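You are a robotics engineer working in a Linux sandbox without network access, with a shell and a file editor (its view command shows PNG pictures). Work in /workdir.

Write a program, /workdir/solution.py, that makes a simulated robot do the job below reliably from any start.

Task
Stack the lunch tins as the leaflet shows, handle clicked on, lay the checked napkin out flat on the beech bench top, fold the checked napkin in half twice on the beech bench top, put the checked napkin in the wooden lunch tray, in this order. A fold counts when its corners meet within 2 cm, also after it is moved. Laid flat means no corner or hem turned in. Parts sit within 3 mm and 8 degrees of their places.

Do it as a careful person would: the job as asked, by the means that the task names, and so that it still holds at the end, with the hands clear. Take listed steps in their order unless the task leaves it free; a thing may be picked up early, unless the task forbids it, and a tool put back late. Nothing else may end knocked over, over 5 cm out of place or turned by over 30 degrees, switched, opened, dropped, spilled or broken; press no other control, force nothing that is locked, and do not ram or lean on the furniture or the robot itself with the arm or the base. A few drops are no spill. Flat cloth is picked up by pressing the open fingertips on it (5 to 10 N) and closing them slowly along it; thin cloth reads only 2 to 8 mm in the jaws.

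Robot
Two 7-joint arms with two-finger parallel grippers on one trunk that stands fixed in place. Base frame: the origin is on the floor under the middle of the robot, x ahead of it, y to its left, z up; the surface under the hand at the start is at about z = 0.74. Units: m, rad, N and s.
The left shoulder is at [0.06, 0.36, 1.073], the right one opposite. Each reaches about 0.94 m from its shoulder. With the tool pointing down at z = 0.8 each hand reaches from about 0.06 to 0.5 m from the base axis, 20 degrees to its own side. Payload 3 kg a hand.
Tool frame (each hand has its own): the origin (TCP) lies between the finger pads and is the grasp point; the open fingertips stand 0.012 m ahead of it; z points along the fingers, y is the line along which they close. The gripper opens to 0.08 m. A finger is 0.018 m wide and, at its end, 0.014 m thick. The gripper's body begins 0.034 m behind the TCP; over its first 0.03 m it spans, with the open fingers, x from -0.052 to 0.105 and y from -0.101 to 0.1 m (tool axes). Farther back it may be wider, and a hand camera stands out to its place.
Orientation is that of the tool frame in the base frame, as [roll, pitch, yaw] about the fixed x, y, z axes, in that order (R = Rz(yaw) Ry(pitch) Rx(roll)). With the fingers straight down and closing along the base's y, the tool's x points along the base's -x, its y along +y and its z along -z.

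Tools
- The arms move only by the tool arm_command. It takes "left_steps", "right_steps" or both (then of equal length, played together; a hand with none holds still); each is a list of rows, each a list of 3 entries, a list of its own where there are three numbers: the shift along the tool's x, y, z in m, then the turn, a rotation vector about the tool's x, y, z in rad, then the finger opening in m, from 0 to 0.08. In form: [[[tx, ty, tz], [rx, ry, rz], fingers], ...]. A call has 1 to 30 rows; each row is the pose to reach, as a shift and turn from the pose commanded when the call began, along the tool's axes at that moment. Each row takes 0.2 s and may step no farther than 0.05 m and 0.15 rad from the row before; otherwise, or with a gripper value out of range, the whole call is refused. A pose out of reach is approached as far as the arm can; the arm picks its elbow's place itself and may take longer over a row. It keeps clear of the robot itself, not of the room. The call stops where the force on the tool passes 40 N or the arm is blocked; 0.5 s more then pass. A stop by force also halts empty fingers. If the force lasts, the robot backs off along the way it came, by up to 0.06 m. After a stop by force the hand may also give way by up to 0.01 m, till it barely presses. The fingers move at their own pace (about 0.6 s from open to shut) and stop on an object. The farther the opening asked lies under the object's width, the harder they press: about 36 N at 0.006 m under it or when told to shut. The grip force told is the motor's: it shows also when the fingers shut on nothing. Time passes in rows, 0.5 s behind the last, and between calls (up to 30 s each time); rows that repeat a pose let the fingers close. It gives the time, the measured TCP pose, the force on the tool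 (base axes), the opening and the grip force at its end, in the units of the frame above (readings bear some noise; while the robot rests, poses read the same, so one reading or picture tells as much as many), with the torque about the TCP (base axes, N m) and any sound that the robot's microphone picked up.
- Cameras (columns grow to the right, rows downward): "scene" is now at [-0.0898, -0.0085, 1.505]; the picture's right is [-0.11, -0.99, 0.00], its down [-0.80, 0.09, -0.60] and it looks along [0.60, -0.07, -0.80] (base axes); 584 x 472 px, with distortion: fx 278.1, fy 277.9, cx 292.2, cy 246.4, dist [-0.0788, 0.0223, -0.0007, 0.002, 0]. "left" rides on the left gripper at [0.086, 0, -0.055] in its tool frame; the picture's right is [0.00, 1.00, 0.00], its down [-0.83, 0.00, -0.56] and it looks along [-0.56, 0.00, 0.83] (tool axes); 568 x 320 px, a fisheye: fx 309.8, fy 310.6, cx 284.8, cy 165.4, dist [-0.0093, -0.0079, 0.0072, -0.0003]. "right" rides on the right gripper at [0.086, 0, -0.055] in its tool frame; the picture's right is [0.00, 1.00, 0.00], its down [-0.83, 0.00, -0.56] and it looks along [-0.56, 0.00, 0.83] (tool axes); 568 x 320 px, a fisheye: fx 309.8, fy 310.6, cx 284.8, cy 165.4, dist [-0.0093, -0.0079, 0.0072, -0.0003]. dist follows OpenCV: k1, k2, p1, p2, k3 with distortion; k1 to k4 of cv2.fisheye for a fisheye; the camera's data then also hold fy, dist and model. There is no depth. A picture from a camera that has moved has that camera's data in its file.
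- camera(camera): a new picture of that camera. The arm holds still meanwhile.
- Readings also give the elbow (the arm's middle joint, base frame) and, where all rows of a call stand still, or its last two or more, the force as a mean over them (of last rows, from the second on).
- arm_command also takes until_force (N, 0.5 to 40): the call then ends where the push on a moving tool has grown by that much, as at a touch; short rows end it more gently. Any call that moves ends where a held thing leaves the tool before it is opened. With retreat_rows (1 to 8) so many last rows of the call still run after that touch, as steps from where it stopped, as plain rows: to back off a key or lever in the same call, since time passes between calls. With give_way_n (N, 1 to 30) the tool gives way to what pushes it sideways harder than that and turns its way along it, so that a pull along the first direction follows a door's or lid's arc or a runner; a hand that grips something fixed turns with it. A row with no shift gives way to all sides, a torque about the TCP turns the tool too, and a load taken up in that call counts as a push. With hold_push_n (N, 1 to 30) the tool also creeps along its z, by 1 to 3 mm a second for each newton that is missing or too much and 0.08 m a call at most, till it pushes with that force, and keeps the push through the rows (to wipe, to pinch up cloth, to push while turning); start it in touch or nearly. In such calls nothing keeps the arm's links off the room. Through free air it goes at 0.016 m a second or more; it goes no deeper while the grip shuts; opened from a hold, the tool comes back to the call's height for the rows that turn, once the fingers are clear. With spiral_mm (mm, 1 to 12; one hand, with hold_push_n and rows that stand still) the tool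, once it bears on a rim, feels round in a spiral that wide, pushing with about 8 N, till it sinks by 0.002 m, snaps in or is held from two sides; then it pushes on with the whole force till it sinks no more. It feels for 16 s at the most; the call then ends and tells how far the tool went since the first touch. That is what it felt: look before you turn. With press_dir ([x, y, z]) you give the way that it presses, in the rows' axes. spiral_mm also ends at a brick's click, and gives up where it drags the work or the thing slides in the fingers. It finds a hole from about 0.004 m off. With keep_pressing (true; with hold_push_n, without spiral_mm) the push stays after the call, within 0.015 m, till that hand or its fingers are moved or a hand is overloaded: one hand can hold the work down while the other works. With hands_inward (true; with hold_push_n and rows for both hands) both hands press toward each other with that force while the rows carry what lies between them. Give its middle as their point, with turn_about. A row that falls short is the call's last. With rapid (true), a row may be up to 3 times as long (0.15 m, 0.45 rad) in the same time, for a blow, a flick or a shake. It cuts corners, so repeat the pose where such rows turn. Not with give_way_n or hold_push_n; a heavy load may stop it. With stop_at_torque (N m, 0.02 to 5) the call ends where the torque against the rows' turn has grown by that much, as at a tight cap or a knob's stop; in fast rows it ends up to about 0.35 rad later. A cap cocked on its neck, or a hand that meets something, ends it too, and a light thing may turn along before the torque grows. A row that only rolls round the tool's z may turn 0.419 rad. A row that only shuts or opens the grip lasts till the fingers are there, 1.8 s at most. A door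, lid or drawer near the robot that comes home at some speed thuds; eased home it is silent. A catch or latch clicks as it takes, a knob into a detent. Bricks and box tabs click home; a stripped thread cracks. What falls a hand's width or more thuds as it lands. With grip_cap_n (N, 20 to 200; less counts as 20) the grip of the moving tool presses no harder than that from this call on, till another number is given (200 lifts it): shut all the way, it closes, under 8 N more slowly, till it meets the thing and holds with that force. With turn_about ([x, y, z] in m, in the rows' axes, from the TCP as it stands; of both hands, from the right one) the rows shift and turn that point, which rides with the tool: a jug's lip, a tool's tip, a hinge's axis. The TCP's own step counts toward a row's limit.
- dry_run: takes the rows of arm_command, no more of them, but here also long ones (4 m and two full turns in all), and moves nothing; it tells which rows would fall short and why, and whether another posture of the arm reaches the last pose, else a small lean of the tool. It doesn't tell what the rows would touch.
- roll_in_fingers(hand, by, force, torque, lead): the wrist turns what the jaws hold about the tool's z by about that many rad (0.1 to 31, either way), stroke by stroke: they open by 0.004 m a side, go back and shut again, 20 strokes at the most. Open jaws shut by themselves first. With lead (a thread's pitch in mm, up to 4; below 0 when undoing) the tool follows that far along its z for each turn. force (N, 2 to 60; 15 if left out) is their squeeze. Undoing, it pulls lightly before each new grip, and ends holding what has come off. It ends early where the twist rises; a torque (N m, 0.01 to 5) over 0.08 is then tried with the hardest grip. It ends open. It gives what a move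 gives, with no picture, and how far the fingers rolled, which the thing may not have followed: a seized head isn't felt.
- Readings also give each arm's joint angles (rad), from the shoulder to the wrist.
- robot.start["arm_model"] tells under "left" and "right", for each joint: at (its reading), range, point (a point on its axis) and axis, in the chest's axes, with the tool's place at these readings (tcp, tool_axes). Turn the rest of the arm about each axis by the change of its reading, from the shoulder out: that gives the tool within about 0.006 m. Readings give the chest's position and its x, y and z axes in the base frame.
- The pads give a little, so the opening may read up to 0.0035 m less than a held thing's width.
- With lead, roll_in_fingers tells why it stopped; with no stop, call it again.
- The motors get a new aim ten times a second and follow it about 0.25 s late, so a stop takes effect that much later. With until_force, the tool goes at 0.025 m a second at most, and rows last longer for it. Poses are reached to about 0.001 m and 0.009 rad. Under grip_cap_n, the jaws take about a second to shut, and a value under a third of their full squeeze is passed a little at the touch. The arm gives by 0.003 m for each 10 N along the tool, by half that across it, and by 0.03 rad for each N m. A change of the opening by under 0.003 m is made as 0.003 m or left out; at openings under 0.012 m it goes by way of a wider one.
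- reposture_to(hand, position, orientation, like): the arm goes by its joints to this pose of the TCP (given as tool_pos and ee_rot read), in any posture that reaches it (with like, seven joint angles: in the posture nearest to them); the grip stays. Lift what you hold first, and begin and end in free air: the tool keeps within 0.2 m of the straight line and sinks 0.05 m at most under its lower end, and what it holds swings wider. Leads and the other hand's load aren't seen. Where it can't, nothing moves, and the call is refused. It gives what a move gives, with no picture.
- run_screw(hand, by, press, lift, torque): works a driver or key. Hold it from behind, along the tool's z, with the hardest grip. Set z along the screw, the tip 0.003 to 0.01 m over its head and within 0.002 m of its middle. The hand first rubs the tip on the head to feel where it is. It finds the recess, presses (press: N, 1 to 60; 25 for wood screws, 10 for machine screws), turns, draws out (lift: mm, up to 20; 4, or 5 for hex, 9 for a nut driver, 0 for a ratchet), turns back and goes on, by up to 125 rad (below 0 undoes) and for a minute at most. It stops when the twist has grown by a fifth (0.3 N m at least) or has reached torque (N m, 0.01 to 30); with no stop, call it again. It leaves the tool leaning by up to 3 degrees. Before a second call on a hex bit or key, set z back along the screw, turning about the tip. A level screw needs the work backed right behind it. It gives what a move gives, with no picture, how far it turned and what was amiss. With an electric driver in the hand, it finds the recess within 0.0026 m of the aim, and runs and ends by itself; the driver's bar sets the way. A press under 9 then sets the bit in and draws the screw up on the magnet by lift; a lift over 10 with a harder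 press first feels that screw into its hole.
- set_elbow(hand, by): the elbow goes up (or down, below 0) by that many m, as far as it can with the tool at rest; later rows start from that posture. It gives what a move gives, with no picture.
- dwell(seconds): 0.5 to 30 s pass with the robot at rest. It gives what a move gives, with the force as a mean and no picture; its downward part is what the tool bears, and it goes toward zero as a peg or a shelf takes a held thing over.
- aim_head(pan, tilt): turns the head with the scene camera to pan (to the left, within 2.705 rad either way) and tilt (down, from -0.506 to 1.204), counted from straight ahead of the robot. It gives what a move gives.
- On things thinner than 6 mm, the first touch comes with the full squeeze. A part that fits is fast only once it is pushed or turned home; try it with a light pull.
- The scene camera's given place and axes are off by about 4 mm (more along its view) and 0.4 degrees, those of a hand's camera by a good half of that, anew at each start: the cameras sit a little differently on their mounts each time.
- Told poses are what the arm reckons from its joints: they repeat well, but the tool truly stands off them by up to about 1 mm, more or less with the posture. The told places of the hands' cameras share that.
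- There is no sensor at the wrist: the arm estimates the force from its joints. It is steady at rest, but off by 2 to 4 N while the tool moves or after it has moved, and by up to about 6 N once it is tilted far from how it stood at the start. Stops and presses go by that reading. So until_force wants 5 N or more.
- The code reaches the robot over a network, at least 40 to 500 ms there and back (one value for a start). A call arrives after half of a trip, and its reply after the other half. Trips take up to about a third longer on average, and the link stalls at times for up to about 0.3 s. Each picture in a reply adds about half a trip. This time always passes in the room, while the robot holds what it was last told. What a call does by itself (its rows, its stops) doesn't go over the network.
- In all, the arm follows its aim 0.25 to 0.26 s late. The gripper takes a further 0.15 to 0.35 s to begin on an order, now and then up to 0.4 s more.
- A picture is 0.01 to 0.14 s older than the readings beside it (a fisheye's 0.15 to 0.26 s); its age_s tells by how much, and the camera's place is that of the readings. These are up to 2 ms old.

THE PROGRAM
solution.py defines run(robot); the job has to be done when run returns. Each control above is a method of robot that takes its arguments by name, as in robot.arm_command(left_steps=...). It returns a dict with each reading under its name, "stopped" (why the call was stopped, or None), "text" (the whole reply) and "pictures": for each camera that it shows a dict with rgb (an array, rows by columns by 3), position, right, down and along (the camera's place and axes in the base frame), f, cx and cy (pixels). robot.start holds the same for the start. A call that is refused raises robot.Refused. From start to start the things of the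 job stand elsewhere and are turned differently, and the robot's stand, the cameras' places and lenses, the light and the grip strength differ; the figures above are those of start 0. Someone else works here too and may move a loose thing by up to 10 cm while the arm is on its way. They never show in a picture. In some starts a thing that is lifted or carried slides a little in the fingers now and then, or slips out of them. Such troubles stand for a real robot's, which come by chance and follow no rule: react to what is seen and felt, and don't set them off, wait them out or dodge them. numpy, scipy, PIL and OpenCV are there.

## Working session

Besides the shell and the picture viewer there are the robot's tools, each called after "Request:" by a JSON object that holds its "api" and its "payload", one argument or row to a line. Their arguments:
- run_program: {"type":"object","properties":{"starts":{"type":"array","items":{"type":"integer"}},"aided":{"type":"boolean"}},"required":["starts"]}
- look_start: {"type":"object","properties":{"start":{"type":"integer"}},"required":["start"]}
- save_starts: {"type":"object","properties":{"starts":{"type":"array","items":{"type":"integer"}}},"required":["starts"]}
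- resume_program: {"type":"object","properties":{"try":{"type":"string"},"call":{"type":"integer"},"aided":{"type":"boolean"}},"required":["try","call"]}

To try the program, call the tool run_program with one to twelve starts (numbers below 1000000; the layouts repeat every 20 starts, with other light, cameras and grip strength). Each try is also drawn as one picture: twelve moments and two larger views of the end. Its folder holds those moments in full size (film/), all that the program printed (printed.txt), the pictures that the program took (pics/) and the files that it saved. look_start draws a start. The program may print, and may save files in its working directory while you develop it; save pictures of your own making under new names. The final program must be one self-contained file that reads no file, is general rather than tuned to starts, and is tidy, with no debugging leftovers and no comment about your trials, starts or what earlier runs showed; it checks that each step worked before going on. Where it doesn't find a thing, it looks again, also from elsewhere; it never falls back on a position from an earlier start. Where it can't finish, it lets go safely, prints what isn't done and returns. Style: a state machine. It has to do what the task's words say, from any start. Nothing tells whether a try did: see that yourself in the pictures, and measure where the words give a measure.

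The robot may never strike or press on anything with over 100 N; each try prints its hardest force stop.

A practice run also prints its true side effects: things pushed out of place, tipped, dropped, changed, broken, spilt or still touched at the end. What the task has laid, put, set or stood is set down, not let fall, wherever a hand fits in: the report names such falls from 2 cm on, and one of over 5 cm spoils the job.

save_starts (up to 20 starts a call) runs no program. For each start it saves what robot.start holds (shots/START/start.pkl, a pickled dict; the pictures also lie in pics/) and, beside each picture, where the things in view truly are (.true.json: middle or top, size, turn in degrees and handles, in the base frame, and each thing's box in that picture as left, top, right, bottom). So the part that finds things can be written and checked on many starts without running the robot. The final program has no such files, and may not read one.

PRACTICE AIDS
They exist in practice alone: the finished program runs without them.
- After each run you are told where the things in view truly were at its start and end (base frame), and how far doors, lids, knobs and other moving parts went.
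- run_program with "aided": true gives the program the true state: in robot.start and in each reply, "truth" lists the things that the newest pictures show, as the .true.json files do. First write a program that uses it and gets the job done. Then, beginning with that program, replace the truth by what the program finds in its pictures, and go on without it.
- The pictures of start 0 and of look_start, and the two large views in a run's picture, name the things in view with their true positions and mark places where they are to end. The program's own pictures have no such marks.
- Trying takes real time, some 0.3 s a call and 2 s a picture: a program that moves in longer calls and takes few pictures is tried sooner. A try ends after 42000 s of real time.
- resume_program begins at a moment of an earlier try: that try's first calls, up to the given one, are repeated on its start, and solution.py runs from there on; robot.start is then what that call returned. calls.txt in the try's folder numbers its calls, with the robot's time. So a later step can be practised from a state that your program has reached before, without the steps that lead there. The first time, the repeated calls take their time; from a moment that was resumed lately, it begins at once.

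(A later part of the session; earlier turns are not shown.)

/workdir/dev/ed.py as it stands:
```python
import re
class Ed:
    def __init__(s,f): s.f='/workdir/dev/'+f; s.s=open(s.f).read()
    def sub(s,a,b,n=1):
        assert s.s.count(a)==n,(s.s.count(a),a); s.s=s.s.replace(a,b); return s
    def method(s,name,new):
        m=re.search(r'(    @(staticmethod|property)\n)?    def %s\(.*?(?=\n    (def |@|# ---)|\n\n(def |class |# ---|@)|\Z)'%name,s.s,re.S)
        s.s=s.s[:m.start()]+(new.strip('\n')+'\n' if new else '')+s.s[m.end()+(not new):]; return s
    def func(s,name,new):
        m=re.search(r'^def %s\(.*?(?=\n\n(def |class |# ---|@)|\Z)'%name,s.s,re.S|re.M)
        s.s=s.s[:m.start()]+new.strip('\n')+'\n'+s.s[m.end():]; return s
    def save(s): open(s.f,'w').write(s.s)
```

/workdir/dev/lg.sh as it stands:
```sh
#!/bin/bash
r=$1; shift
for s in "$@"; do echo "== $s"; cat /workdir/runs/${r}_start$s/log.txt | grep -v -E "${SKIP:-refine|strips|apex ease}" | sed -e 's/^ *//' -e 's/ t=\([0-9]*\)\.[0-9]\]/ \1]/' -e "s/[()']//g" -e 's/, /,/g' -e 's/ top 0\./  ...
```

Request:
{"api": "run_program", "payload": {
  "starts": [4,24,17,14,5,18,1,10,2,7],
  "aided": true
}}

```text
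start 4: the program ran to its end; ended at 230 s after 113 calls; force stops 0; side effects: none; picture: runs/027_start4/film.png
truly, at the start (base frame, m): green lunch carrier middle [0.425, 0.158, 0.831], turned -90.0 degrees; yellow enamel tin middle [0.4, 0.322, 0.774], turned -90.0 degrees; red enamel tin middle [0.53, 0.322, 0.774], turned -90.0 degrees; white enamel lid middle [0.555, 0.158, 0.767], turned -90.0 degrees; wooden carrier handle middle [0.675, 0.388, 0.749], turned 89.0 degrees; checked napkin middle [0.54, -0.131, 0.77], its own corners [[0.574, -0.149, 0.741], [0.527, -0.256, 0.741], [0.601, -0.135, 0.786], [0.466, 0.006, 0.768]], 20% lying open; beech bench top top [0.68, -0.13, 0.74], turned -90.0 degrees; lunch tray top [0.456, -0.398, 0.745], turned -103.0 degrees; wooden lunch tray middle [0.456, -0.398, 0.755], turned -103.0 degrees; lunch tins leaflet middle [0.899, 0.227, 0.873], turned -99.0 degrees; brown prep board middle [0.495, 0.24, 0.746], turned -90.0 degrees
truly, at the end (base frame, m): green lunch carrier middle [0.427, 0.158, 0.831], turned -91.0 degrees; yellow enamel tin middle [0.427, 0.158, 0.809], turned -91.0 degrees; red enamel tin middle [0.427, 0.158, 0.849], turned -91.0 degrees; white enamel lid middle [0.427, 0.157, 0.881], turned -23.0 degrees; wooden carrier handle middle [0.675, 0.388, 0.749], turned 89.0 degrees; checked napkin middle [0.54, -0.131, 0.77], its own corners [[0.574, -0.149, 0.741], [0.527, -0.256, 0.741], [0.601, -0.135, 0.786], [0.466, 0.006, 0.768]], 20% lying open; beech bench top top [0.68, -0.13, 0.74], turned -90.0 degrees; lunch tray top [0.456, -0.398, 0.745], turned -103.0 degrees; brown prep board middle [0.495, 0.24, 0.746], turned -90.0 degrees; lunch tins leaflet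 middle [0.899, 0.227, 0.873], turned -99.0 degrees; wooden lunch tray middle [0.456, -0.398, 0.755], turned -103.0 degrees
stack_tins: the handle part does not stay in view
stack_tins: the handle part does not stay in view
time limit

start 24: the program ran to its end; ended at 235 s after 107 calls; force stops 0; side effects: none; picture: runs/027_start24/film.png
truly, at the start (base frame, m): green lunch carrier middle [0.425, 0.158, 0.831], turned -90.0 degrees; yellow enamel tin middle [0.4, 0.322, 0.774], turned -90.0 degrees; red enamel tin middle [0.53, 0.322, 0.774], turned -90.0 degrees; white enamel lid middle [0.555, 0.158, 0.767], turned -90.0 degrees; wooden carrier handle middle [0.675, 0.388, 0.749], turned 89.0 degrees; checked napkin middle [0.54, -0.131, 0.77], its own corners [[0.574, -0.149, 0.741], [0.527, -0.256, 0.741], [0.601, -0.135, 0.786], [0.466, 0.006, 0.768]], 20% lying open; beech bench top top [0.68, -0.13, 0.74], turned -90.0 degrees; lunch tray top [0.456, -0.398, 0.745], turned -103.0 degrees; wooden lunch tray middle [0.456, -0.398, 0.755], turned -103.0 degrees; brown prep board middle [0.495, 0.24, 0.746], turned -90.0 degrees; lunch tins leaflet middle [0.899, 0.227, 0.873], turned -99.0 degrees
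truly, at the end (base frame, m): green lunch carrier middle [0.426, 0.158, 0.831], turned -91.0 degrees; yellow enamel tin middle [0.426, 0.158, 0.809], turned -91.0 degrees; red enamel tin middle [0.426, 0.159, 0.849], turned -91.0 degrees; white enamel lid middle [0.426, 0.158, 0.881], turned -23.0 degrees; wooden carrier handle middle [0.675, 0.388, 0.749], turned 89.0 degrees; checked napkin middle [0.54, -0.131, 0.77], its own corners [[0.574, -0.149, 0.741], [0.527, -0.256, 0.741], [0.601, -0.135, 0.786], [0.466, 0.006, 0.768]], 20% lying open; beech bench top top [0.68, -0.13, 0.74], turned -90.0 degrees; lunch tray top [0.456, -0.398, 0.745], turned -103.0 degrees; brown prep board middle [0.495, 0.24, 0.746], turned -90.0 degrees; wooden lunch tray middle [0.456, -0.398, 0.755], turned -103.0 degrees
stack_tins: the handle part does not stay in view
stack_tins: the handle part does not stay in view
stack_tins: the handle part does not stay in view
time limit

start 17: the program ran to its end; ended at 165 s after 80 calls; force stops 0; side effects: none; picture: runs/027_start17/film.png
truly, at the start (base frame, m): green lunch carrier middle [0.475, 0.208, 0.831], turned -90.0 degrees; yellow enamel tin middle [0.45, 0.372, 0.774], turned -90.0 degrees; red enamel tin middle [0.58, 0.372, 0.774], turned -90.0 degrees; white enamel lid middle [0.605, 0.208, 0.767], turned -90.0 degrees; wooden carrier handle middle [0.71, 0.435, 0.759], turned -6.0 degrees; checked napkin middle [0.589, -0.078, 0.769], its own corners [[0.627, -0.094, 0.741], [0.568, -0.186, 0.74], [0.641, -0.068, 0.795], [0.518, 0.058, 0.772]], 19% lying open; beech bench top top [0.73, -0.08, 0.74], turned -90.0 degrees; lunch tray top [0.522, -0.345, 0.745], turned -65.0 degrees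; brown prep board middle [0.545, 0.29, 0.746], turned -90.0 degrees; wooden lunch tray middle [0.522, -0.345, 0.755], turned -65.0 degrees; lunch tins leaflet middle [0.956, 0.276, 0.873], turned -85.0 degrees
truly, at the end (base frame, m): green lunch carrier middle [0.475, 0.209, 0.831], turned -91.0 degrees; yellow enamel tin middle [0.474, 0.209, 0.809], turned -91.0 degrees; red enamel tin middle [0.474, 0.209, 0.849], turned -91.0 degrees; white enamel lid middle [0.475, 0.208, 0.881], turned -22.0 degrees; wooden carrier handle middle [0.475, 0.209, 0.905], turned -91.0 degrees; checked napkin middle [0.589, -0.078, 0.769], its own corners [[0.627, -0.094, 0.741], [0.568, -0.186, 0.74], [0.641, -0.068, 0.795], [0.518, 0.058, 0.772]], 19% lying open; beech bench top top [0.73, -0.08, 0.74], turned -90.0 degrees; lunch tray top [0.522, -0.345, 0.745], turned -65.0 degrees; wooden lunch tray middle [0.522, -0.345, 0.755], turned -65.0 degrees
not done: the napkin is not laid out flat; the napkin is not folded twice; the napkin is not in the tray; the tray is not back in its place

start 14: the program ran to its end; ended at 230 s after 102 calls; force stops 0; side effects: lunch handle is still touched; picture: runs/027_start14/film.png
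truly, at the start (base frame, m): green lunch carrier middle [0.425, 0.258, 0.831], turned -90.0 degrees; yellow enamel tin middle [0.4, 0.422, 0.774], turned -90.0 degrees; red enamel tin middle [0.53, 0.422, 0.774], turned -90.0 degrees; white enamel lid middle [0.555, 0.258, 0.767], turned -90.0 degrees; wooden carrier handle middle [0.654, 0.326, 0.76], turned 104.0 degrees; checked napkin middle [0.54, -0.031, 0.77], its own corners [[0.574, -0.049, 0.741], [0.527, -0.156, 0.741], [0.601, -0.035, 0.786], [0.466, 0.106, 0.768]], 20% lying open; beech bench top top [0.68, -0.03, 0.74], turned -90.0 degrees; lunch tray top [0.459, -0.387, 0.745], turned -98.0 degrees; brown prep board middle [0.495, 0.34, 0.746], turned -90.0 degrees; wooden lunch tray middle [0.459, -0.387, 0.755], turned -98.0 degrees; lunch tins leaflet middle [0.899, 0.214, 0.873], turned -87.0 degrees; oblong dish middle [0.71, -0.46, 0.75], turned -90.0 degrees; olive soap middle [0.79, -0.46, 0.754], turned -90.0 degrees
truly, at the end (base frame, m): green lunch carrier middle [0.427, 0.259, 0.831], turned -92.0 degrees; yellow enamel tin middle [0.427, 0.259, 0.809], turned 88.0 degrees; red enamel tin middle [0.428, 0.259, 0.849], turned -92.0 degrees; white enamel lid middle [0.427, 0.259, 0.881], turned -23.0 degrees; wooden carrier handle middle [0.427, 0.259, 0.925], turned 87.0 degrees; checked napkin middle [0.54, -0.031, 0.77], its own corners [[0.574, -0.049, 0.741], [0.527, -0.156, 0.741], [0.601, -0.035, 0.786], [0.466, 0.106, 0.768]], 20% lying open; beech bench top top [0.68, -0.03, 0.74], turned -90.0 degrees; lunch tray top [0.459, -0.387, 0.745], turned -98.0 degrees; brown prep board middle [0.495, 0.34, 0.746], turned -90.0 degrees; wooden lunch tray middle [0.459, -0.387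, 0.755], turned -98.0 degrees
stack_tins: stopped in row 5 (left hand): the held thing left the tool; the comman
time limit

start 5: the program ran to its end; ended at 233 s after 107 calls; force stops 0; side effects: none; picture: runs/027_start5/film.png
truly, at the start (base frame, m): green lunch carrier middle [0.426, 0.211, 0.831], turned -89.0 degrees; yellow enamel tin middle [0.399, 0.375, 0.774], turned -89.0 degrees; red enamel tin middle [0.529, 0.377, 0.774], turned -89.0 degrees; white enamel lid middle [0.556, 0.213, 0.767], turned -89.0 degrees; wooden carrier handle middle [0.647, 0.412, 0.76], turned -82.0 degrees; checked napkin middle [0.54, -0.081, 0.77], its own corners [[0.574, -0.099, 0.741], [0.527, -0.206, 0.741], [0.601, -0.085, 0.786], [0.466, 0.056, 0.768]], 20% lying open; beech bench top top [0.68, -0.08, 0.74], turned -90.0 degrees; lunch tray top [0.482, -0.365, 0.745], turned -80.0 degrees; wooden lunch tray middle [0.482, -0.365, 0.755], turned -80.0 degrees; brown prep board middle [0.495, 0.294, 0.746], turned -89.0 degrees
truly, at the end (base frame, m): green lunch carrier middle [0.426, 0.211, 0.831], turned -90.0 degrees; yellow enamel tin middle [0.426, 0.212, 0.809], turned -90.0 degrees; red enamel tin middle [0.426, 0.211, 0.849], turned -90.0 degrees; white enamel lid middle [0.425, 0.21, 0.881], turned -20.0 degrees; wooden carrier handle middle [0.578, 0.372, 0.761], turned -90.0 degrees; checked napkin middle [0.54, -0.081, 0.77], its own corners [[0.574, -0.099, 0.741], [0.527, -0.206, 0.741], [0.601, -0.085, 0.786], [0.466, 0.056, 0.768]], 20% lying open; beech bench top top [0.68, -0.08, 0.74], turned -90.0 degrees; lunch tray top [0.482, -0.365, 0.745], turned -80.0 degrees; brown prep board middle [0.495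, 0.294, 0.746], turned -89.0 degrees; wooden lunch tray middle [0.482, -0.365, 0.755], turned -80.0 degrees
stack_tins: stopped in row 6 (left hand): the held thing left the tool; the comman
stack_tins: the handle part does not stay in view
time limit

start 18: the program ran to its end; ended at 145 s after 79 calls; force stops 0; side effects: none; picture: runs/027_start18/film.png
truly, at the start (base frame, m): green lunch carrier middle [0.38, 0.133, 0.831], turned -99.0 degrees; yellow enamel tin middle [0.38, 0.299, 0.774], turned -99.0 degrees; red enamel tin middle [0.508, 0.279, 0.774], turned -99.0 degrees; white enamel lid middle [0.508, 0.113, 0.767], turned -99.0 degrees; wooden carrier handle middle [0.603, 0.257, 0.76], turned -99.0 degrees; checked napkin middle [0.49, -0.181, 0.77], its own corners [[0.524, -0.199, 0.741], [0.477, -0.306, 0.741], [0.551, -0.185, 0.786], [0.416, -0.044, 0.768]], 20% lying open; beech bench top top [0.63, -0.18, 0.74], turned -90.0 degrees; lunch tray top [0.387, -0.536, 0.745], turned -95.0 degrees; brown prep board middle [0.461, 0.203, 0.746], turned -99.0 degrees; wooden lunch tray middle [0.387, -0.536, 0.755], turned -95.0 degrees; lunch tins leaflet middle [0.874, 0.17, 0.873], turned -93.0 degrees
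truly, at the end (base frame, m): green lunch carrier middle [0.38, 0.133, 0.831], turned -99.0 degrees; yellow enamel tin middle [0.38, 0.132, 0.809], turned -99.0 degrees; red enamel tin middle [0.38, 0.132, 0.849], turned -99.0 degrees; white enamel lid middle [0.38, 0.131, 0.881], turned -39.0 degrees; wooden carrier handle middle [0.38, 0.133, 0.905], turned -99.0 degrees; checked napkin middle [0.49, -0.181, 0.77], its own corners [[0.524, -0.199, 0.741], [0.477, -0.306, 0.741], [0.551, -0.185, 0.786], [0.416, -0.044, 0.768]], 20% lying open; beech bench top top [0.63, -0.18, 0.74], turned -90.0 degrees; lunch tray top [0.387, -0.536, 0.745], turned -95.0 degrees; wooden lunch tray middle [0.387, -0.536, 0.755], turned -95.0 degrees
stack_tins: stopped in row 7 (left hand): the held thing left the tool; the comman
not done: the napkin is not laid out flat; the napkin is not folded twice; the napkin is not in the tray; the tray is not back in its place

start 1: the program ran to its end; ended at 116 s after 66 calls; force stops 1, the hardest at 40 N; side effects: none; picture: runs/027_start1/film.png
truly, at the start (base frame, m): green lunch carrier middle [0.41, 0.26, 0.831], turned -91.0 degrees; yellow enamel tin middle [0.387, 0.424, 0.774], turned -91.0 degrees; red enamel tin middle [0.517, 0.422, 0.774], turned -91.0 degrees; white enamel lid middle [0.54, 0.258, 0.767], turned -91.0 degrees; wooden carrier handle middle [0.614, 0.414, 0.76], turned -91.0 degrees; checked napkin middle [0.54, -0.031, 0.77], its own corners [[0.574, -0.049, 0.741], [0.527, -0.156, 0.741], [0.601, -0.035, 0.786], [0.466, 0.106, 0.768]], 20% lying open; beech bench top top [0.68, -0.03, 0.74], turned -90.0 degrees; lunch tray top [0.461, -0.307, 0.745], turned -91.0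 degrees; wooden lunch tray middle [0.461, -0.307, 0.755], turned -91.0 degrees; brown prep board middle [0.481, 0.341, 0.746], turned -91.0 degrees; oblong dish middle [0.71, -0.46, 0.75], turned -90.0 degrees
truly, at the end (base frame, m): green lunch carrier middle [0.411, 0.261, 0.831], turned -93.0 degrees; yellow enamel tin middle [0.411, 0.261, 0.809], turned -93.0 degrees; red enamel tin middle [0.411, 0.261, 0.849], turned -93.0 degrees; white enamel lid middle [0.41, 0.26, 0.881], turned -25.0 degrees; wooden carrier handle middle [0.411, 0.261, 0.905], turned -93.0 degrees; checked napkin middle [0.54, -0.031, 0.77], its own corners [[0.574, -0.049, 0.741], [0.527, -0.156, 0.741], [0.601, -0.035, 0.786], [0.466, 0.106, 0.768]], 20% lying open; beech bench top top [0.68, -0.03, 0.74], turned -90.0 degrees; lunch tray top [0.461, -0.307, 0.745], turned -91.0 degrees; brown prep board middle [0.481, 0.341, 0.746], turned -91.0 degrees; wooden lunch tray middle [0.461, -0.307, 0.755], turned -91.0 degrees
not done: the napkin is not laid out flat; the napkin is not folded twice; the napkin is not in the tray; the tray is not back in its place

start 10: the program ran to its end; ended at 230 s after 118 calls; force stops 0; side effects: none; picture: runs/027_start10/film.png
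truly, at the start (base frame, m): green lunch carrier middle [0.339, 0.278, 0.831], turned -87.0 degrees; yellow enamel tin middle [0.305, 0.441, 0.774], turned -87.0 degrees; red enamel tin middle [0.435, 0.448, 0.774], turned -87.0 degrees; white enamel lid middle [0.468, 0.285, 0.767], turned -87.0 degrees; wooden carrier handle middle [0.554, 0.426, 0.76], turned -92.0 degrees; checked napkin middle [0.44, -0.031, 0.77], its own corners [[0.474, -0.049, 0.741], [0.427, -0.156, 0.741], [0.501, -0.035, 0.786], [0.366, 0.106, 0.768]], 20% lying open; beech bench top top [0.58, -0.03, 0.74], turned -90.0 degrees; lunch tray top [0.359, -0.342, 0.745], turned -98.0 degrees; brown prep board middle [0.404, 0.364, 0.746], turned -87.0 degrees; lunch tins leaflet middle [0.776, 0.318, 0.873], turned -79.0 degrees; wooden lunch tray middle [0.359, -0.342, 0.755], turned -98.0 degrees; oblong dish middle [0.61, -0.46, 0.75], turned -90.0 degrees; olive soap middle [0.69, -0.46, 0.754], turned -90.0 degrees
truly, at the end (base frame, m): green lunch carrier middle [0.339, 0.278, 0.831], turned -87.0 degrees; yellow enamel tin middle [0.321, 0.403, 0.774], turned -116.0 degrees; red enamel tin middle [0.437, 0.448, 0.774], turned -87.0 degrees; white enamel lid middle [0.468, 0.285, 0.767], turned -87.0 degrees; wooden carrier handle middle [0.554, 0.426, 0.76], turned -92.0 degrees; checked napkin middle [0.44, -0.031, 0.77], its own corners [[0.474, -0.049, 0.741], [0.427, -0.156, 0.741], [0.501, -0.035, 0.786], [0.366, 0.106, 0.768]], 20% lying open; beech bench top top [0.58, -0.03, 0.74], turned -90.0 degrees; lunch tray top [0.359, -0.342, 0.745], turned -98.0 degrees; brown prep board middle [0.404, 0.364, 0.746], turned -87.0 degrees; lunch tins leaflet middle [0.776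, 0.318, 0.873], turned -79.0 degrees; oblong dish middle [0.61, -0.46, 0.75], turned -90.0 degrees; wooden lunch tray middle [0.359, -0.342, 0.755], turned -98.0 degrees
time limit

start 2: the program ran to its end; ended at 129 s after 70 calls; force stops 0; side effects: none; picture: runs/027_start2/film.png
truly, at the start (base frame, m): green lunch carrier middle [0.475, 0.181, 0.831], turned -91.0 degrees; yellow enamel tin middle [0.452, 0.345, 0.774], turned -91.0 degrees; red enamel tin middle [0.582, 0.343, 0.774], turned -91.0 degrees; white enamel lid middle [0.605, 0.179, 0.767], turned -91.0 degrees; wooden carrier handle middle [0.705, 0.379, 0.76], turned -100.0 degrees; checked napkin middle [0.599, -0.127, 0.767], its own corners [[0.626, -0.131, 0.741], [0.565, -0.235, 0.741], [0.661, -0.127, 0.769], [0.559, 0.03, 0.774]], 19% lying open; beech bench top top [0.73, -0.13, 0.74], turned -90.0 degrees; lunch tray top [0.516, -0.381, 0.745], turned -73.0 degrees; wooden lunch tray middle [0.516, -0.381, 0.755], turned -73.0 degrees; brown prep board middle [0.546, 0.262, 0.746], turned -91.0 degrees; lunch tins leaflet middle [0.883, 0.221, 0.873], turned -104.0 degrees
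truly, at the end (base frame, m): green lunch carrier middle [0.474, 0.181, 0.831], turned -92.0 degrees; yellow enamel tin middle [0.474, 0.182, 0.809], turned -92.0 degrees; red enamel tin middle [0.474, 0.182, 0.849], turned -92.0 degrees; white enamel lid middle [0.474, 0.182, 0.881], turned -24.0 degrees; wooden carrier handle middle [0.474, 0.181, 0.905], turned -91.0 degrees; checked napkin middle [0.599, -0.127, 0.767], its own corners [[0.626, -0.131, 0.741], [0.565, -0.235, 0.741], [0.661, -0.127, 0.769], [0.559, 0.03, 0.774]], 19% lying open; beech bench top top [0.73, -0.13, 0.74], turned -90.0 degrees; lunch tray top [0.516, -0.381, 0.745], turned -73.0 degrees; wooden lunch tray middle [0.516, -0.381, 0.755], turned -73.0 degrees
not done: the napkin is not laid out flat; the napkin is not folded twice; the napkin is not in the tray; the tray is not back in its place

start 7: the program ran to its end; ended at 121 s after 66 calls; force stops 0; side effects: none; picture: runs/027_start7/film.png
truly, at the start (base frame, m): green lunch carrier middle [0.422, 0.166, 0.831], turned -94.0 degrees; yellow enamel tin middle [0.407, 0.331, 0.774], turned -94.0 degrees; red enamel tin middle [0.537, 0.323, 0.774], turned -94.0 degrees; white enamel lid middle [0.551, 0.158, 0.767], turned -94.0 degrees; wooden carrier handle middle [0.648, 0.299, 0.76], turned -94.0 degrees; checked napkin middle [0.54, -0.131, 0.77], its own corners [[0.574, -0.149, 0.741], [0.527, -0.256, 0.741], [0.601, -0.135, 0.786], [0.466, 0.006, 0.768]], 20% lying open; beech bench top top [0.68, -0.13, 0.74], turned -90.0 degrees; lunch tray top [0.44, -0.491, 0.745], turned -82.0 degrees; brown prep board middle [0.497, 0.243, 0.746], turned -94.0 degrees; lunch tins leaflet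 middle [0.949, 0.153, 0.873], turned -92.0 degrees; wooden lunch tray middle [0.44, -0.491, 0.755], turned -82.0 degrees; oblong dish middle [0.71, -0.56, 0.75], turned -90.0 degrees
truly, at the end (base frame, m): green lunch carrier middle [0.42, 0.164, 0.831], turned -94.0 degrees; yellow enamel tin middle [0.42, 0.164, 0.809], turned -94.0 degrees; red enamel tin middle [0.42, 0.164, 0.849], turned -94.0 degrees; white enamel lid middle [0.42, 0.163, 0.881], turned -29.0 degrees; wooden carrier handle middle [0.42, 0.164, 0.905], turned -94.0 degrees; checked napkin middle [0.54, -0.131, 0.77], its own corners [[0.574, -0.149, 0.741], [0.527, -0.256, 0.741], [0.601, -0.135, 0.786], [0.466, 0.006, 0.768]], 20% lying open; beech bench top top [0.68, -0.13, 0.74], turned -90.0 degrees; lunch tray top [0.44, -0.491, 0.745], turned -82.0 degrees; wooden lunch tray middle [0.44, -0.491, 0.755], turned -82.0 degrees
not done: the napkin is not laid out flat; the napkin is not folded twice; the napkin is not in the tray; the tray is not back in its place
```

```bash
cd /workdir; cat dev/p7_napkin.py
```

```text
# ---------------------------------------------------------------- handling the napkin

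ONE_LAYER = 0.0012
TWO_LAYERS = 0.0028
CLOSE_PITCH = 0.2
CLOSE_SPAN = 0.125
HALF = NAPKIN / 2
DROP = 0.007
GATHER = 0.033
END_GATHER = 0.033
END_ROLL = 0.0013
END_PITCH = 0.2
END_SPAN = 0.125
RIDGE_OPENING = 0.045
OVERLAP = 0.026


@dataclass(frozen=True)
class Lay:
    """A way to lay down cloth that hangs from both hands; side tells which way across their line they draw it."""
    middle: np.ndarray
    angle: float
    side: int
    span: float
    length: float
    pitch: float = 0.0
    extra: float = 0.05
    floor: float = BENCH_Z
    twist: float = 0.0

    @property
    def way(self):
        return across(heading(self.angle)) * self.side

    @property
    def end(self):
        return self.middle + self.way * (self.length - GATHER) / 2

    def path(self):
        """How far behind its last place and how high the held edge is on its way down."""
        return ((self.length + self.extra, self.length + 0.027), (self.length - 0.02, self.length - 0.033),
                (0.035, 0.029), (0, DROP))

    def stations(self):
        """Poses of the hands from where the cloth hangs free to where it lies with its middle in place."""
        return [{hand: pose.within_reach(hand, min(0.08 + 2.5 * up, 0.6)) for hand, pose in pair(
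            self.end - self.way * back, self.angle, self.span, self.floor + FINGERTIP + up, 0.0, self.pitch, self.twist).items()}
            for back, up in self.path()]

    def footprint(self, width):
        return rectangle(self.middle - self.way * self.extra / 2, self.angle, width, self.length + GATHER + self.extra)

    def corners(self, width, way):
        """The left and right corner of the laid cloth's edge that faces a way."""
        return edge_toward(rectangle(self.middle, self.angle, width, self.length + GATHER)[::6], way)


class Drape(Lay):
    """A lay that draws the lower half out backward and then lays the held half over it."""

    def path(self):
        return ((-0.048, 0.342), (0.027, 0.282), (0.177, 0.132), (0.257, 0.087), (0.18, 0.127),
                (0.11, 0.122), (0.05, 0.075), (0.02, 0.032), (0, DROP + 0.003))

    def footprint(self, width):
        return rectangle(self.middle + self.way * 0.01, self.angle, width, self.length + 0.1)


def edge_toward(quad, way):
    """The left and right corner of a four-sided figure's edge that faces a way."""
    ends = sorted(np.argsort(quad @ way)[2:], key=lambda k: -quad[k, 1])
    return [Corner(quad[k], unit(unit(quad[k - 1] - quad[k]) + unit(quad[k - 3] - quad[k])), np.pi / 2, 0) for k in ends]


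class Napkin:
    """Lays the napkin out, folds it and puts it in the tray."""

    def __init__(self, arms, room):
        self.arms, self.room = arms, room
        board_edge = room.board.rim()[:, 1].min()
        self.site = vec(max(0.565, room.near + 0.24), min(board_edge - 0.25, room.right + 0.52))
        self.last_seen = self.site
        self.rest = Pose(vec(0.45, self.site[1] + 0.45, 1.1), -0.5)
        self.openings = 0
        self.spine = self.quad = None
        self.berth = self.plan_berth()

    # ------------------------------------------------------------ looking

    def glance(self, hand, at, half, cell=0.0012):
        return Cloth(Plan(self.arms.look(hand), at, half, self.room.level(at) + 0.002, cell))

    def look(self, at=None, distance=0.58):
        """The whole napkin from above; if it is cut off or missing, from other places too."""
        places = [self.last_seen if at is None else at, self.site, self.room.tray.centre, self.site + (-0.15, 0.15),
                  self.site + (0.15, 0.0)]
        cloth = None
        for attempt in range(7):
            place = places.pop(0)
            view = viewpoint(vec(place + (0.07 * distance, 0), BENCH_Z), distance, 0.0, 0.1).within_reach("right")
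            self.arms.travel({"right": view, "left": self.rest}, self.room, leeway=0.2)
            cloth = self.glance("right", place, 0.55 * distance, distance / 400)
            if cloth.area and (not cloth.cut.any() or attempt >= 2):
                self.last_seen = cloth.middle
                return cloth
            if cloth.area:
                places.insert(0, cloth.middle + (0.02 * attempt, 0))
            distance = min(distance * 1.25, 0.62)
            if not places:
                break
        raise Trouble("the napkin is not to be seen")

    def close_look(self, hand, corner):
        """A corner as the hand that hovers over it sees it, and the cloth round it."""
        cloth = self.glance(hand, corner.tip, 0.12, 0.0008)
        near = [k for k in cloth.corners if dist(k.tip, corner.tip) < 0.03]
        return min(near, key=lambda k: dist(k.tip, corner.tip), default=corner), cloth

    # ------------------------------------------------------------ taking and laying

    def holds(self, hand, least=ONE_LAYER):
        return self.arms.pose[hand].opening == 0 and least < self.arms.width(hand) < 0.03

    def press(self, grips, inward=None, force=8):
        """Set the open fingertips on the cloth and shut them; with inward, the inner finger stays put."""
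        arms = self.arms
        arms.follow({hand: [grip.shifted(z=0.011), grip] for hand, grip in grips.items()}, ease=3)
        rows = {hand: [grip] * 4 + [grip.but(opening=0.0)] for hand, grip in grips.items()}
        if inward is not None:
            shares = 0.2, 0.4, 0.6, 0.8, 1, 1, 1, 1, 1
            rows = {hand: [grip] * 4 + [grip.but(opening=grip.opening * (1 - shut)).shifted(*inward * grip.opening * moved / 2)
                                        for shut, moved in zip(shares, (0, *shares))] for hand, grip in grips.items()}
        arms.play(rows, hold_push_n=force, grip_cap_n=25)
        if max(arms.width(hand) for hand in grips) > 0.008:
            arms.play({hand: [arms.pose[hand].but(opening=0.0)] * 3 for hand in grips})

    def pinch(self, grips, inward=None, force=8):
        """Take cloth off the bench and lift it a little; across an edge, one hand shuts after the other."""
        arms = self.arms
        grips = {hand: grip.at_height(self.room.level(grip.point[:2]) + FINGERTIP + 0.003 + 0.009 * np.hypot(*grip.lean))
                 for hand, grip in grips.items()}
        arms.travel({hand: grip.shifted(z=0.085) for hand, grip in grips.items()}, self.room)
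        arms.follow({hand: [grip.shifted(z=0.03)] for hand, grip in grips.items()})
        if inward is None or len(grips) == 1:
            self.press(grips, inward, force)
        else:
            self.press({"right": grips["right"]}, inward, force)
            slack = unit(grips["left"].point - grips["right"].point)[:2] * 0.004
            arms.play({"right": [arms.pose["right"].but(opening=0.0).shifted(*slack, 0.003)]})
            self.press({"left": grips["left"]}, inward, force)
        arms.play(arms.rows({hand: [arms.pose[hand].but(opening=0.0).shifted(z=z) for z in (0.015, 0.04)]
                             for hand in grips}, 0.13))
        return all(self.holds(hand) for hand in grips)

    def hem_grip(self, hand, spot, inward, yaw, gather=GATHER, thickness=0.0012):
        """A grip across an edge: one finger just outside it on the bench, the other on the cloth."""
        opening = gather + 0.011
        roll = -thickness / (opening + 0.009) * across(inward)
        return Pose(vec(spot + inward * (gather - opening / 2), self.room.level(spot) + FINGERTIP),
                    nearest_angle(yaw, -SIDE[hand] * 1.2, 2 * np.pi), opening, roll)

    def tip_grip(self, hand, corner, side):
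        """A grip across one hem of a corner, and the way in which it closes."""
        hem = corner.hem(side)
        return self.hem_grip(hand, corner.tip + hem * 0.016, -side * across(hem), bearing(hem)), -side * across(hem)

    def edge_grips(self, left, right, cloths=None):
        """Grips of both hands across the edge between two corners, the way they close, and the side the edge faces."""
        edge, length = unit(right.tip - left.tip), dist(right.tip, left.tip)
        side = np.sign(across(edge) @ (left.inward + right.inward))
        inward = across(edge) * side
        span, pitch, *fold = (length - 0.032, 0.0) if length > 0.25 else (END_SPAN, END_PITCH, END_GATHER, END_ROLL)
        grips = {}
        for hand, pose in pair((left.tip + right.tip) / 2, bearing(-edge), span, 0).items():
            spot = cloths[hand].edge_at(pose.point[:2], inward) if cloths else None
            grips[hand] = self.hem_grip(hand, pose.point[:2] if spot is None else spot, inward, pose.yaw, *fold).pitched(pitch)
        return grips, inward, side

    def take_edge(self, left, right):
        """Both hands take an edge after a close look at its ends; gives the side it faces, or 0 if they missed."""
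        grips = self.edge_grips(left, right)[0]
        apart = 0.05 * (dist(left.tip, right.tip) < 0.25)
        self.arms.travel({hand: grip.shifted(*-apart * heading(grip.yaw), 0.12) for hand, grip in grips.items()}, self.room)
        corners, cloths = zip(self.close_look("left", left), self.close_look("right", right))
        grips, inward, side = self.edge_grips(*corners, dict(zip(HANDS, cloths)))
        if self.pinch(grips, inward):
            return side
        self.put_back(HANDS)
        return 0

    def corner_grip(self, hand, corner, depth, opening):
        spot = corner.tip + corner.inward * depth
        return Pose(vec(spot, self.room.level(spot) + FINGERTIP), easy_yaw(hand, bearing(corner.inward)), opening)

    def release(self, hands, outward=(0.0, 0.0)):
        """Open the hands, with the inner fingers staying put, and lift them."""
        arms = self.arms
        start = {hand: arms.pose[hand] for hand in hands}
        arms.play({hand: [pose.but(opening=0.034).shifted(*np.multiply(outward, by)) for by in (0, 0.008, 0.015)]
                   for hand, pose in start.items()})
        arms.follow({hand: [arms.pose[hand].shifted(z=z) for z in (0.03, 0.09)] for hand in hands}, leeway=0.2)

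    def put_back(self, hands):
        """Set down what was only just lifted."""
        self.arms.follow({hand: [self.arms.pose[hand].shifted(z=-0.025)] for hand in hands}, ease=2)
        self.release(hands)

    def let_go(self):
        """After trouble: lower what is still held onto the free bench and open the hands."""
        arms = self.arms
        arms.pose = {hand: arms.measured(hand) for hand in HANDS}
        holding = [hand for hand in HANDS if self.holds(hand)]
        for hand in HANDS:
            if hand not in holding:
                pose = arms.pose[hand].but(opening=0.04)
                aside = Pose(vec(0.45, self.site[1] + 0.45 * SIDE[hand], 1.1), -0.5 * SIDE[hand])
                arms.go(hand, pose, pose.at_height(max(pose.point[2], 1.0)), aside, leeway=1)
        if holding:
            shift = self.site - np.mean([arms.pose[hand].point[:2] for hand in holding], 0)
            high = {hand: arms.pose[hand].at_height(max(arms.pose[hand].point[2], 1.0)) for hand in holding}
            low = {hand: pose.shifted(*shift) for hand, pose in high.items()}
            arms.follow({hand: [high[hand], low[hand], low[hand].at_height(0.8)] for hand in holding}, leeway=1)
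            self.release(holding)
        self.last_seen = self.site

    def ease(self, lay):
        return min(self.room.ease(poses) for poses in lay.stations()) + 0.01

    def plan_lay(self, wish, width, sides, leeway=0.3, step=0.02, then=lambda lay: 1):
        """The lay nearest to the wished one that suits both arms and what follows, with the cloth on the free bench."""
        def margin(lay):
            gap = self.room.floor_gap(lay.footprint(width))
            for test in (then, self.ease):
                gap = gap - 0.02 if gap < -0.02 else min(gap, test(lay))
            return gap

        changes = product(np.arange(-4, 5) * step, np.arange(-4, 5) * step, np.arange(-2, 3) * leeway / 2, sides)
        changes = sorted(changes, key=lambda c: np.hypot(c[0], c[1]) + 0.15 * abs(c[2]))
        lay, ease = best((replace(wish, middle=wish.middle + (x, y), angle=wish.angle + twist, side=side)
                          for x, y, twist, side in changes), margin)
        log('  plan', lay.middle, np.degrees(lay.angle), lay.side, ease)
        return lay

    def hoist(self, lay):
        """Lift the cloth in both hands till it hangs, and bring it to where the lay begins."""
        arms = self.arms
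        first = lay.stations()[0]
        left, right = (arms.pose[hand].point for hand in HANDS)
        middle, span = (left + right) / 2, dist(left, right)
        angle = nearest_angle(bearing(left - right), np.pi / 2, 2 * np.pi)
        twist = arms.pose["right"].yaw - angle
        goal = (first["left"].point + first["right"].point) / 2
        top = max(goal[2], middle[2])
        route = [{hand: arms.pose[hand].at_height(middle[2] + min(0.14, top - middle[2])) for hand in HANDS}]
        for share in (0.25, 0.5, 0.75):
            z = min(top, route[0]["left"].point[2] + 0.5 * share)
            poses = pair(middle[:2] + (goal - middle)[:2] * share, angle + (lay.angle - angle) * share,
                         span + (lay.span - span) * share, z, 0.0, lay.pitch, twist + (lay.twist - twist) * share)
            route.append({hand: pose.within_reach(hand, 0.4) for hand, pose in poses.items()})
        self.draw(route + [first])

    def draw(self, stations, **options):
        self.arms.follow({hand: [poses[hand] for poses in stations] for hand in HANDS}, leeway=0.03, **options)
        if not all(self.holds(hand) for hand in HANDS):
            raise Trouble("the napkin slipped")

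    def lay(self, lay, hands=HANDS):
        """Let the cloth hang, draw it down onto its place, and open the hands."""
        self.hoist(lay)
        self.draw(lay.stations()[1:], ease=3)
        self.release(hands, lay.way)
        self.last_seen = lay.middle

    def spread(self, side, span, twist=0.0):
        """Lay the napkin out from the two neighbouring corners in the hands."""
        angle = np.pi / 2 + np.clip(-0.1 - self.site[1], 0, 0.2)
        self.lay(self.plan_lay(Lay(self.site, angle, side, span, NAPKIN - GATHER, extra=0.06, twist=twist), NAPKIN, [side]))

    # ------------------------------------------------------------ laying it flat

    def suits(self, hand, grip):
        return self.room.ease({hand: grip}) > -0.01 and grip.point[0] > self.room.near + 0.03

    def take_first_corner(self, cloth):
        """The right hand takes a corner, or else any part; gives how its yaw differs from the corner's middle line."""
        corners = [k for k in cloth.corners if self.suits("right", self.corner_grip("right", k, 0.02, 0.05))]
        corners.sort(key=lambda k: 2 * (k.tip[1] - cloth.middle[1]) - k.grade)
        choice = max(self.openings - 1, 0) // 2 % (len(corners) + 1)
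        self.openings += 1
        if choice == len(corners):
            grip = Pose(vec(cloth.middle, 0), 0.7 * self.openings % 2, 0.05)
            return 0.0 if self.pinch({"right": grip}) else None
        corner = corners[choice]
        self.arms.travel({"right": self.corner_grip("right", corner, 0.0, OPEN).shifted(z=0.15)}, self.room)
        corner, close = self.close_look("right", corner)
        layered = self.openings % 2 == 0
        for side in sorted((-1, 1), key=lambda s: -close.lies_flat_along(corner, -s)):
            grip, inward = self.tip_grip("right", corner, side)
            if layered:
                grip, inward = Pose(vec(corner.tip + corner.hem(side) * 0.02 + inward * 0.036, grip.point[2]), grip.yaw, 0.036), None
            if corner.grade > 0.3 and self.suits("right", grip):
                if self.pinch({"right": grip}, inward):
                    return side * np.pi / 4
                self.put_back(["right"])
                break
        return 0.0 if self.pinch({"right": self.corner_grip("right", corner, 0.03, 0.06)}) else None

    def draw_out(self, twist):
        """Let the napkin hang from the right hand and draw it along the bench, so that its far corner comes last."""
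        arms = self.arms
        start, end = vec(max(0.42, self.room.near + 0.11), self.site[1] + 0.17), self.site + (0.08, -0.33)
        way = unit(end - start)
        path = [Pose(vec(start + way * along, BENCH_Z + up), bearing(-way) + twist, 0.0).within_reach("right")
                for along, up in ((0.08, 0.45), (0.0, 0.51), (0.07, 0.41), (0.25, 0.35), (0.46, 0.17), (0.53, 0.13))]
        arms.go("right", arms.pose["right"].shifted(z=0.12), *path, leeway=0.05)
        if not self.holds("right"):
            raise Trouble("the napkin slipped")
        return start + way * 0.14, way

    def far_end(self, near, way):
        """The end of the drawn-out napkin, seen by the left hand."""
        view = viewpoint(vec(near, BENCH_Z), 0.34, bearing(way), 0.45).within_reach("left")
        self.arms.travel({"left": view}, self.room, leeway=0.1)
        cloth = self.glance("left", near, 0.24)
        if not len(cloth.outline):
            raise Trouble("the napkin's far end is not to be seen")
        tip = cloth.outline[np.argmin(cloth.outline @ way)]
        ends = [k for k in cloth.corners if (k.tip - tip) @ way < 0.025 and k.inward @ way > 0.5]
        return max(ends, key=lambda k: k.grade, default=Corner(tip, way, np.pi / 2, 0))

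    def take_diagonal(self, twist):
        """Get opposite corners into the hands; the right hand moves to the far end as long as that is too near."""
        arms = self.arms
        for regrasps in range(3):
            near, way = self.draw_out(twist)
            held = arms.pose["right"]
            for attempt in range(3):
                end = self.far_end(near, way)
                grip = self.corner_grip("left", end, 0.03 + 0.006 * attempt, 0.065)
                span = dist(grip.point, held.point)
                log('  span', span)
                if span < (0.375, 0.35, 0.3)[regrasps] or self.room.ease({"left": grip, "right": held}) < -0.01:
                    break
                if self.pinch({"left": grip}):
                    return twist, span
                self.release(["left"])
            arms.follow({"left": [self.rest], "right": [held.shifted(*-way * 0.13).at_height(0.8)]}, leeway=0.1)
            self.release(["right"])
            grip, twist = self.corner_grip("right", end, 0.03, 0.06), 0.0
            if regrasps == 2 or not self.suits("right", grip) or not self.pinch({"right": grip}):
                break
        raise Trouble("no opposite corners were caught")

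    def take_apex(self, lay):
        """The left hand takes the upper point of the triangle; gives the side to which its hem faces."""
        near = lay.middle - lay.way * 0.1
        held = self.arms.pose["right"]
        for attempt in range(3):
            view = viewpoint(vec(near, BENCH_Z), 0.3, bearing(held.point[:2] - near), 0.55).within_reach("left")
            self.arms.travel({"left": view}, self.room, leeway=0.1)
            corners = self.glance("left", near, 0.2).corners
            if not corners:
                break
            apex = max(corners, key=lambda k: 0.05 * k.grade - k.tip @ lay.way)
            side = max((-1, 1), key=lambda s: apex.hem(s) @ (held.point[:2] - apex.tip))
            grip, inward = self.tip_grip("left", apex, side)
            grip, ease = best([grip, grip.pitched(CLOSE_PITCH)], lambda g: self.room.ease({"left": g, "right": held}))
            if ease < -0.01:
                break
            if self.pinch({"left": grip}, inward) and (attempt or not self.holds("left", TWO_LAYERS)):
                return -side
            self.put_back(["left"])
        raise Trouble("no second corner was caught")

    def open_up(self, cloth):
        """From a heap by way of a triangle to two neighbouring corners."""
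        twist = self.take_first_corner(cloth)
        if twist is None:
            raise Trouble("the napkin was not caught")
        twist, span = self.take_diagonal(twist)
        span = min(span + 0.01, 0.43)
        wish = Lay(self.site + (0.006, 0), np.radians(80), -1, span, 0.235, CLOSE_PITCH, twist=twist)
        lay = self.plan_lay(wish, span - 0.05, [-1], 0.1)
        self.lay(lay, ["left"])
        side = self.take_apex(lay)
        self.spread(side, 0.31, twist - side * np.pi / 4 if twist else 0.0)

    def lay_again(self, cloth):
        """Lay the napkin anew from its neatest hem; tells whether one was within reach."""
        def margin(ends):
            grips = self.edge_grips(*ends)[0]
            left, right = (grips[hand].point[:2] for hand in HANDS)
            return min(self.room.ease(grips), left[1] - right[1] + 0.1, self.room.floor_gap(np.array([left, right])) - 0.02)

        for hem in cloth.hems():
            ends, ease = best((hem, hem[::-1]), margin, 1)
            if ease > -0.008:
                side = self.take_edge(*ends)
                if side:
                    self.spread(side, 0.316)
                return True
        return False

    def flatten(self):
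        relays = 0
        for _ in range(9):
            cloth = self.look()
            match, lack = cloth.flatness()
            log('flat?', cloth.area / NAPKIN ** 2, match, lack, len(cloth.hems()))
            if match > 0.5 and lack < 0.014 and cloth.area > 0.95 * NAPKIN ** 2:
                return cloth
            if cloth.area > 0.62 * NAPKIN ** 2 and relays < 4 and self.lay_again(cloth):
                relays += 1
            else:
                relays = 0
                self.open_up(cloth)
        raise Trouble("the napkin does not lie flat")

    # ------------------------------------------------------------ folding

    def middle_grips(self, cloth):
        """Grips of both hands astride the border between the checks that halves the open napkin."""
        quad = cloth.quad()
        middles = (quad + np.roll(quad, 1, 0)) / 2
        lines = [((middles[k] + middles[k - 2]) / 2, nearest_angle(bearing(middles[k] - middles[k - 2]), np.pi / 2),
                  dist(middles[k], middles[k - 2]) - 0.05) for k in (0, 1)]
        lines.sort(key=lambda line: abs(line[1] - np.pi / 2))
        line, _ = best(lines, lambda line: self.room.ease(pair(*line, BENCH_Z + FINGERTIP)), 0)
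        grips, way, along = pair(*line, BENCH_Z + FINGERTIP, RIDGE_OPENING), across(heading(line[1])), heading(line[1])
        self.arms.travel({hand: grip.shifted(z=0.1) for hand, grip in grips.items()}, self.room)
        spots = {hand: grip.point[:2] - SIDE[hand] * along * 0.015 for hand, grip in grips.items()}
        border = nearest_angle(0, np.angle(sum(np.exp(1j * cloth.phase(spot, way)) for spot in spots.values())))
        for hand, spot in spots.items():
            beyond = nearest_angle(self.glance(hand, spot, 0.06, 0.0008).phase(spot, way) - border, 0, 2 * np.pi)
            log('  border', hand, nearest_angle(cloth.phase(spot, way) - border, 0, 2 * np.pi) / np.pi * CHECK * 1000, beyond / np.pi * CHECK * 1000)
            grips[hand] = grips[hand].shifted(*-way * CHECK * beyond / np.pi)
        return grips, line[2]

    def fold_once(self, cloth):
        """Pinch a ridge along the middle, lift it so that the halves hang together, and lay them down."""
        def next_grips(lay):
            return self.room.ease(self.edge_grips(*lay.corners(NAPKIN, -heading(nearest_angle(lay.angle, 0))))[0])

        grips, span = self.middle_grips(cloth)
        if not self.pinch(grips, force=10):
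            self.put_back(HANDS)
            raise Trouble("the napkin's middle was not caught")
        self.lay(self.plan_lay(Lay(self.site, np.radians(160), 1, span, 0.16), NAPKIN, [1, -1], 0.2, then=next_grips))
        self.folded(NAPKIN, HALF)

    def folded(self, length, width):
        """The corners of the folded napkin, the first side being a long one; it has to be neat and of that size."""
        cloth = self.look(distance=0.22 + 0.75 * length)
        quad = cloth.quad()
        if quad is not None:
            if dist(quad[0], quad[1]) < dist(quad[1], quad[2]):
                quad = np.roll(quad, 1, 0)
            excess = np.linalg.norm(quad - np.roll(quad, -1, 0), axis=1) - (length, width, length, width)
            log('folded', excess, cloth.area / (length * width))
            if -0.024 < excess.min() and excess.max() < 0.016 and cloth.area > 0.85 * length * width:
                self.quad = quad
                return quad
        raise Trouble("the fold is not neat")

    def take_folded(self, way, length):
        """Both hands take the edge of the folded napkin that faces a way."""
        for _ in range(3):
            if self.take_edge(*edge_toward(self.quad, way)):
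                return
            self.part_hands()
            self.folded(length, HALF)
        raise Trouble("the folded napkin was not caught")

    def plan_drape(self):
        """Where to fold the second time, so that the tray can be brought alongside."""
        later = replace(self.room, tray=self.berth)

        def beside_tray(lay):
            packet = rectangle(lay.middle, lay.angle, HALF, HALF)
            return min(self.berth.gap(packet).min() - 0.005, later.ease(self.edge_grips(*lay.corners(HALF, -lay.way))[0]))

        wish = Drape(self.site + (0.01, 0.1), np.radians(90), 1, END_SPAN, 0.146, END_PITCH)
        return self.plan_lay(wish, HALF, [1], 0.4, 0.025, beside_tray)

    def onto_lower_half(self, lay):
        """The drape moved so that the held end comes down on the end that lies on the bench."""
        ends, sides = [], []
        for hand in HANDS:
            cloth = self.glance(hand, lay.middle, 0.17, 0.001)
            outward = SIDE[hand] * heading(lay.angle)
            end = cloth.edge_at(lay.end + lay.way * OVERLAP + outward * 0.045, -lay.way, 0.07)
            side = None if end is None else cloth.edge_at(end - lay.way * 0.045 + outward * 0.043, -outward, 0.04)
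            if side is None:
                raise Trouble("the napkin's lower half is not to be seen")
            ends.append(end)
            sides.append(side)
        moved = replace(lay, angle=nearest_angle(bearing(ends[0] - ends[1]), lay.angle))
        middle = crossing((ends[0], heading(moved.angle)), (np.mean(sides, 0), moved.way))
        log('  lower', (middle - lay.end) * 1000, np.degrees(moved.angle - lay.angle), dist(*sides))
        return replace(moved, middle=moved.middle + middle - moved.way * OVERLAP - moved.end)

    def fold_twice(self):
        """Lift the strip by its near end, draw its lower half out on the bench and lay the upper half over it."""
        along = unit(self.quad[1] + self.quad[2] - self.quad[0] - self.quad[3])
        self.take_folded(-along * np.sign(along[0]), NAPKIN)
        lay = self.plan_drape()
        self.hoist(lay)
        self.draw(lay.stations()[1:5])
        lay = self.onto_lower_half(lay)
        self.draw(lay.stations()[5:], ease=3)
        self.release(HANDS, lay.way)
        self.spine, self.last_seen = -lay.way, lay.middle
        self.part_hands()
        self.folded(HALF, HALF)

    def part_hands(self):
        self.arms.follow({hand: [self.arms.pose[hand].shifted(y=0.03 * SIDE[hand], z=0.12)] for hand in HANDS}, leeway=0.2)

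    # ------------------------------------------------------------ into the tray

    def tray_lay(self, tray):
        return Lay(tray.centre, tray.yaw + np.pi / 2, -1, END_SPAN, 0.14, END_PITCH, floor=TRAY_FLOOR + 0.003)

    def plan_berth(self):
        """The place farthest to the right where both hands reach into the tray."""
        def margin(tray):
            gap = self.room.floor_gap(tray.rim(), tray=False) + 0.012
            return gap - 0.02 if gap < 0 else min(gap, self.ease(self.tray_lay(tray)))

        places = product(np.arange(-0.4, -0.2, 0.015), np.arange(0.44, 0.57, 0.015), (0.0, 0.2))
        berth, ease = best((Square(vec(x, y), yaw, TRAY_HALF) for y, x, yaw in places), margin)
        log('  berth', berth.centre, berth.yaw, ease)
        return berth

    def put_in_tray(self):
        self.last_seen = self.quad.mean(0)
        self.folded(HALF, HALF)
        self.take_folded(self.spine, HALF)
        self.lay(self.tray_lay(self.room.tray))
        self.part_hands()
        self.check_in_tray()

    def check_in_tray(self):
        self.last_seen = self.room.tray.centre
        if self.room.tray.gap(self.folded(HALF, HALF)).max() > 0:
            raise Trouble("the napkin is not inside the tray")
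```

```bash
cd /workdir; SKIP="changed by|## |survey" W=120 dev/lg.sh 027 1 10 | head -70
```

```text
== 1
located yellow [389.8751,426.3839,799.8704] 89.1239 -90.9416
jaws 0.0036 0.7899
held [3.3,2.7,2.4] [-0.3,-0.7,-2.7] 0.5087 0.6361
below [-0.0069,0.0419,0.0001] 0.5144
down -0.2439 0.0003
located red [519.5181,424.5296,799.435] 89.0546 -91.1405
jaws 0.0036 0.7894
held [-0.3,2.4,1.2] [-0.2,-0.7,-2.5] 0.5254 0.665
below [-0.1385,0.0463,0.0001] 0.5356
down 0.1704 -0.0008
located lid [544.3592,256.4229,765.1909] 0.004 -158.7549
jaws 0.0172 0.7787
held [0.1774,-1.1911,-0.7179] 0.3512
below [1.5063,-0.3623,0.0001] 0.4903
down -0.2515 -0.0014
press  -0.0015 [-9.3,2.8,29.1] 
located handle [616.6494,415.9317,770.9764] 88.9401 -90.9983
[55 96] stopped in row 3 left hand: the force on the tool passed its limit at 40 N the readings
jaws 0.0174 0.7645
held [0.0,0.6,-2.2] [0.1,0.4,0.0] 0.5245 0.7163
below [-2.0268,0.4474,-0.0004] 0.428
down -1.4365 0.0022
press  snap
stops so far: 1,the hardest at 40 N 0.0002 [-8.4,-0.5,28.2] 
berth [0.44,-0.34] 0.0 0.0212
green [411,261,831] -93/0 yellow [411,261,809] -93/0 red [411,261,849] -93/0 lid [410,260,881] -25/0 handle [411,261,905
[0.459,-0.258,-0.22,2.63,-0.084,0.771,-1.314]
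== 10
located yellow [306.5789,438.9061,794.3962] -87.1437 -58.2544
jaws 0.0036 0.7902
located yellow [323.6579,401.6569,794.3852] 63.2889 -89.9883
located yellow [324.8151,401.7732,795.4333] 63.1745 -87.9997
jaws 0.0032 0.7896
located yellow [322.4222,401.237,794.1633] 61.784 -90.2175
jaws 0.0036 0.7912
located yellow [321.7159,400.1398,793.9304] 41.9329 -89.7019
jaws 0.0036 0.7898
located yellow [323.3835,401.7583,795.355] 63.4149 -67.2992
located yellow [323.1744,402.137,795.7433] 63.3818 -88.1732
located yellow [324.0767,401.8633,795.6271] 62.9748 -65.4104
located yellow [323.2859,401.1806,795.3394] 63.296 -88.2083
located yellow [323.0653,401.8779,795.8362] 63.3486 -88.0547
jaws 0.0036 0.7903
```

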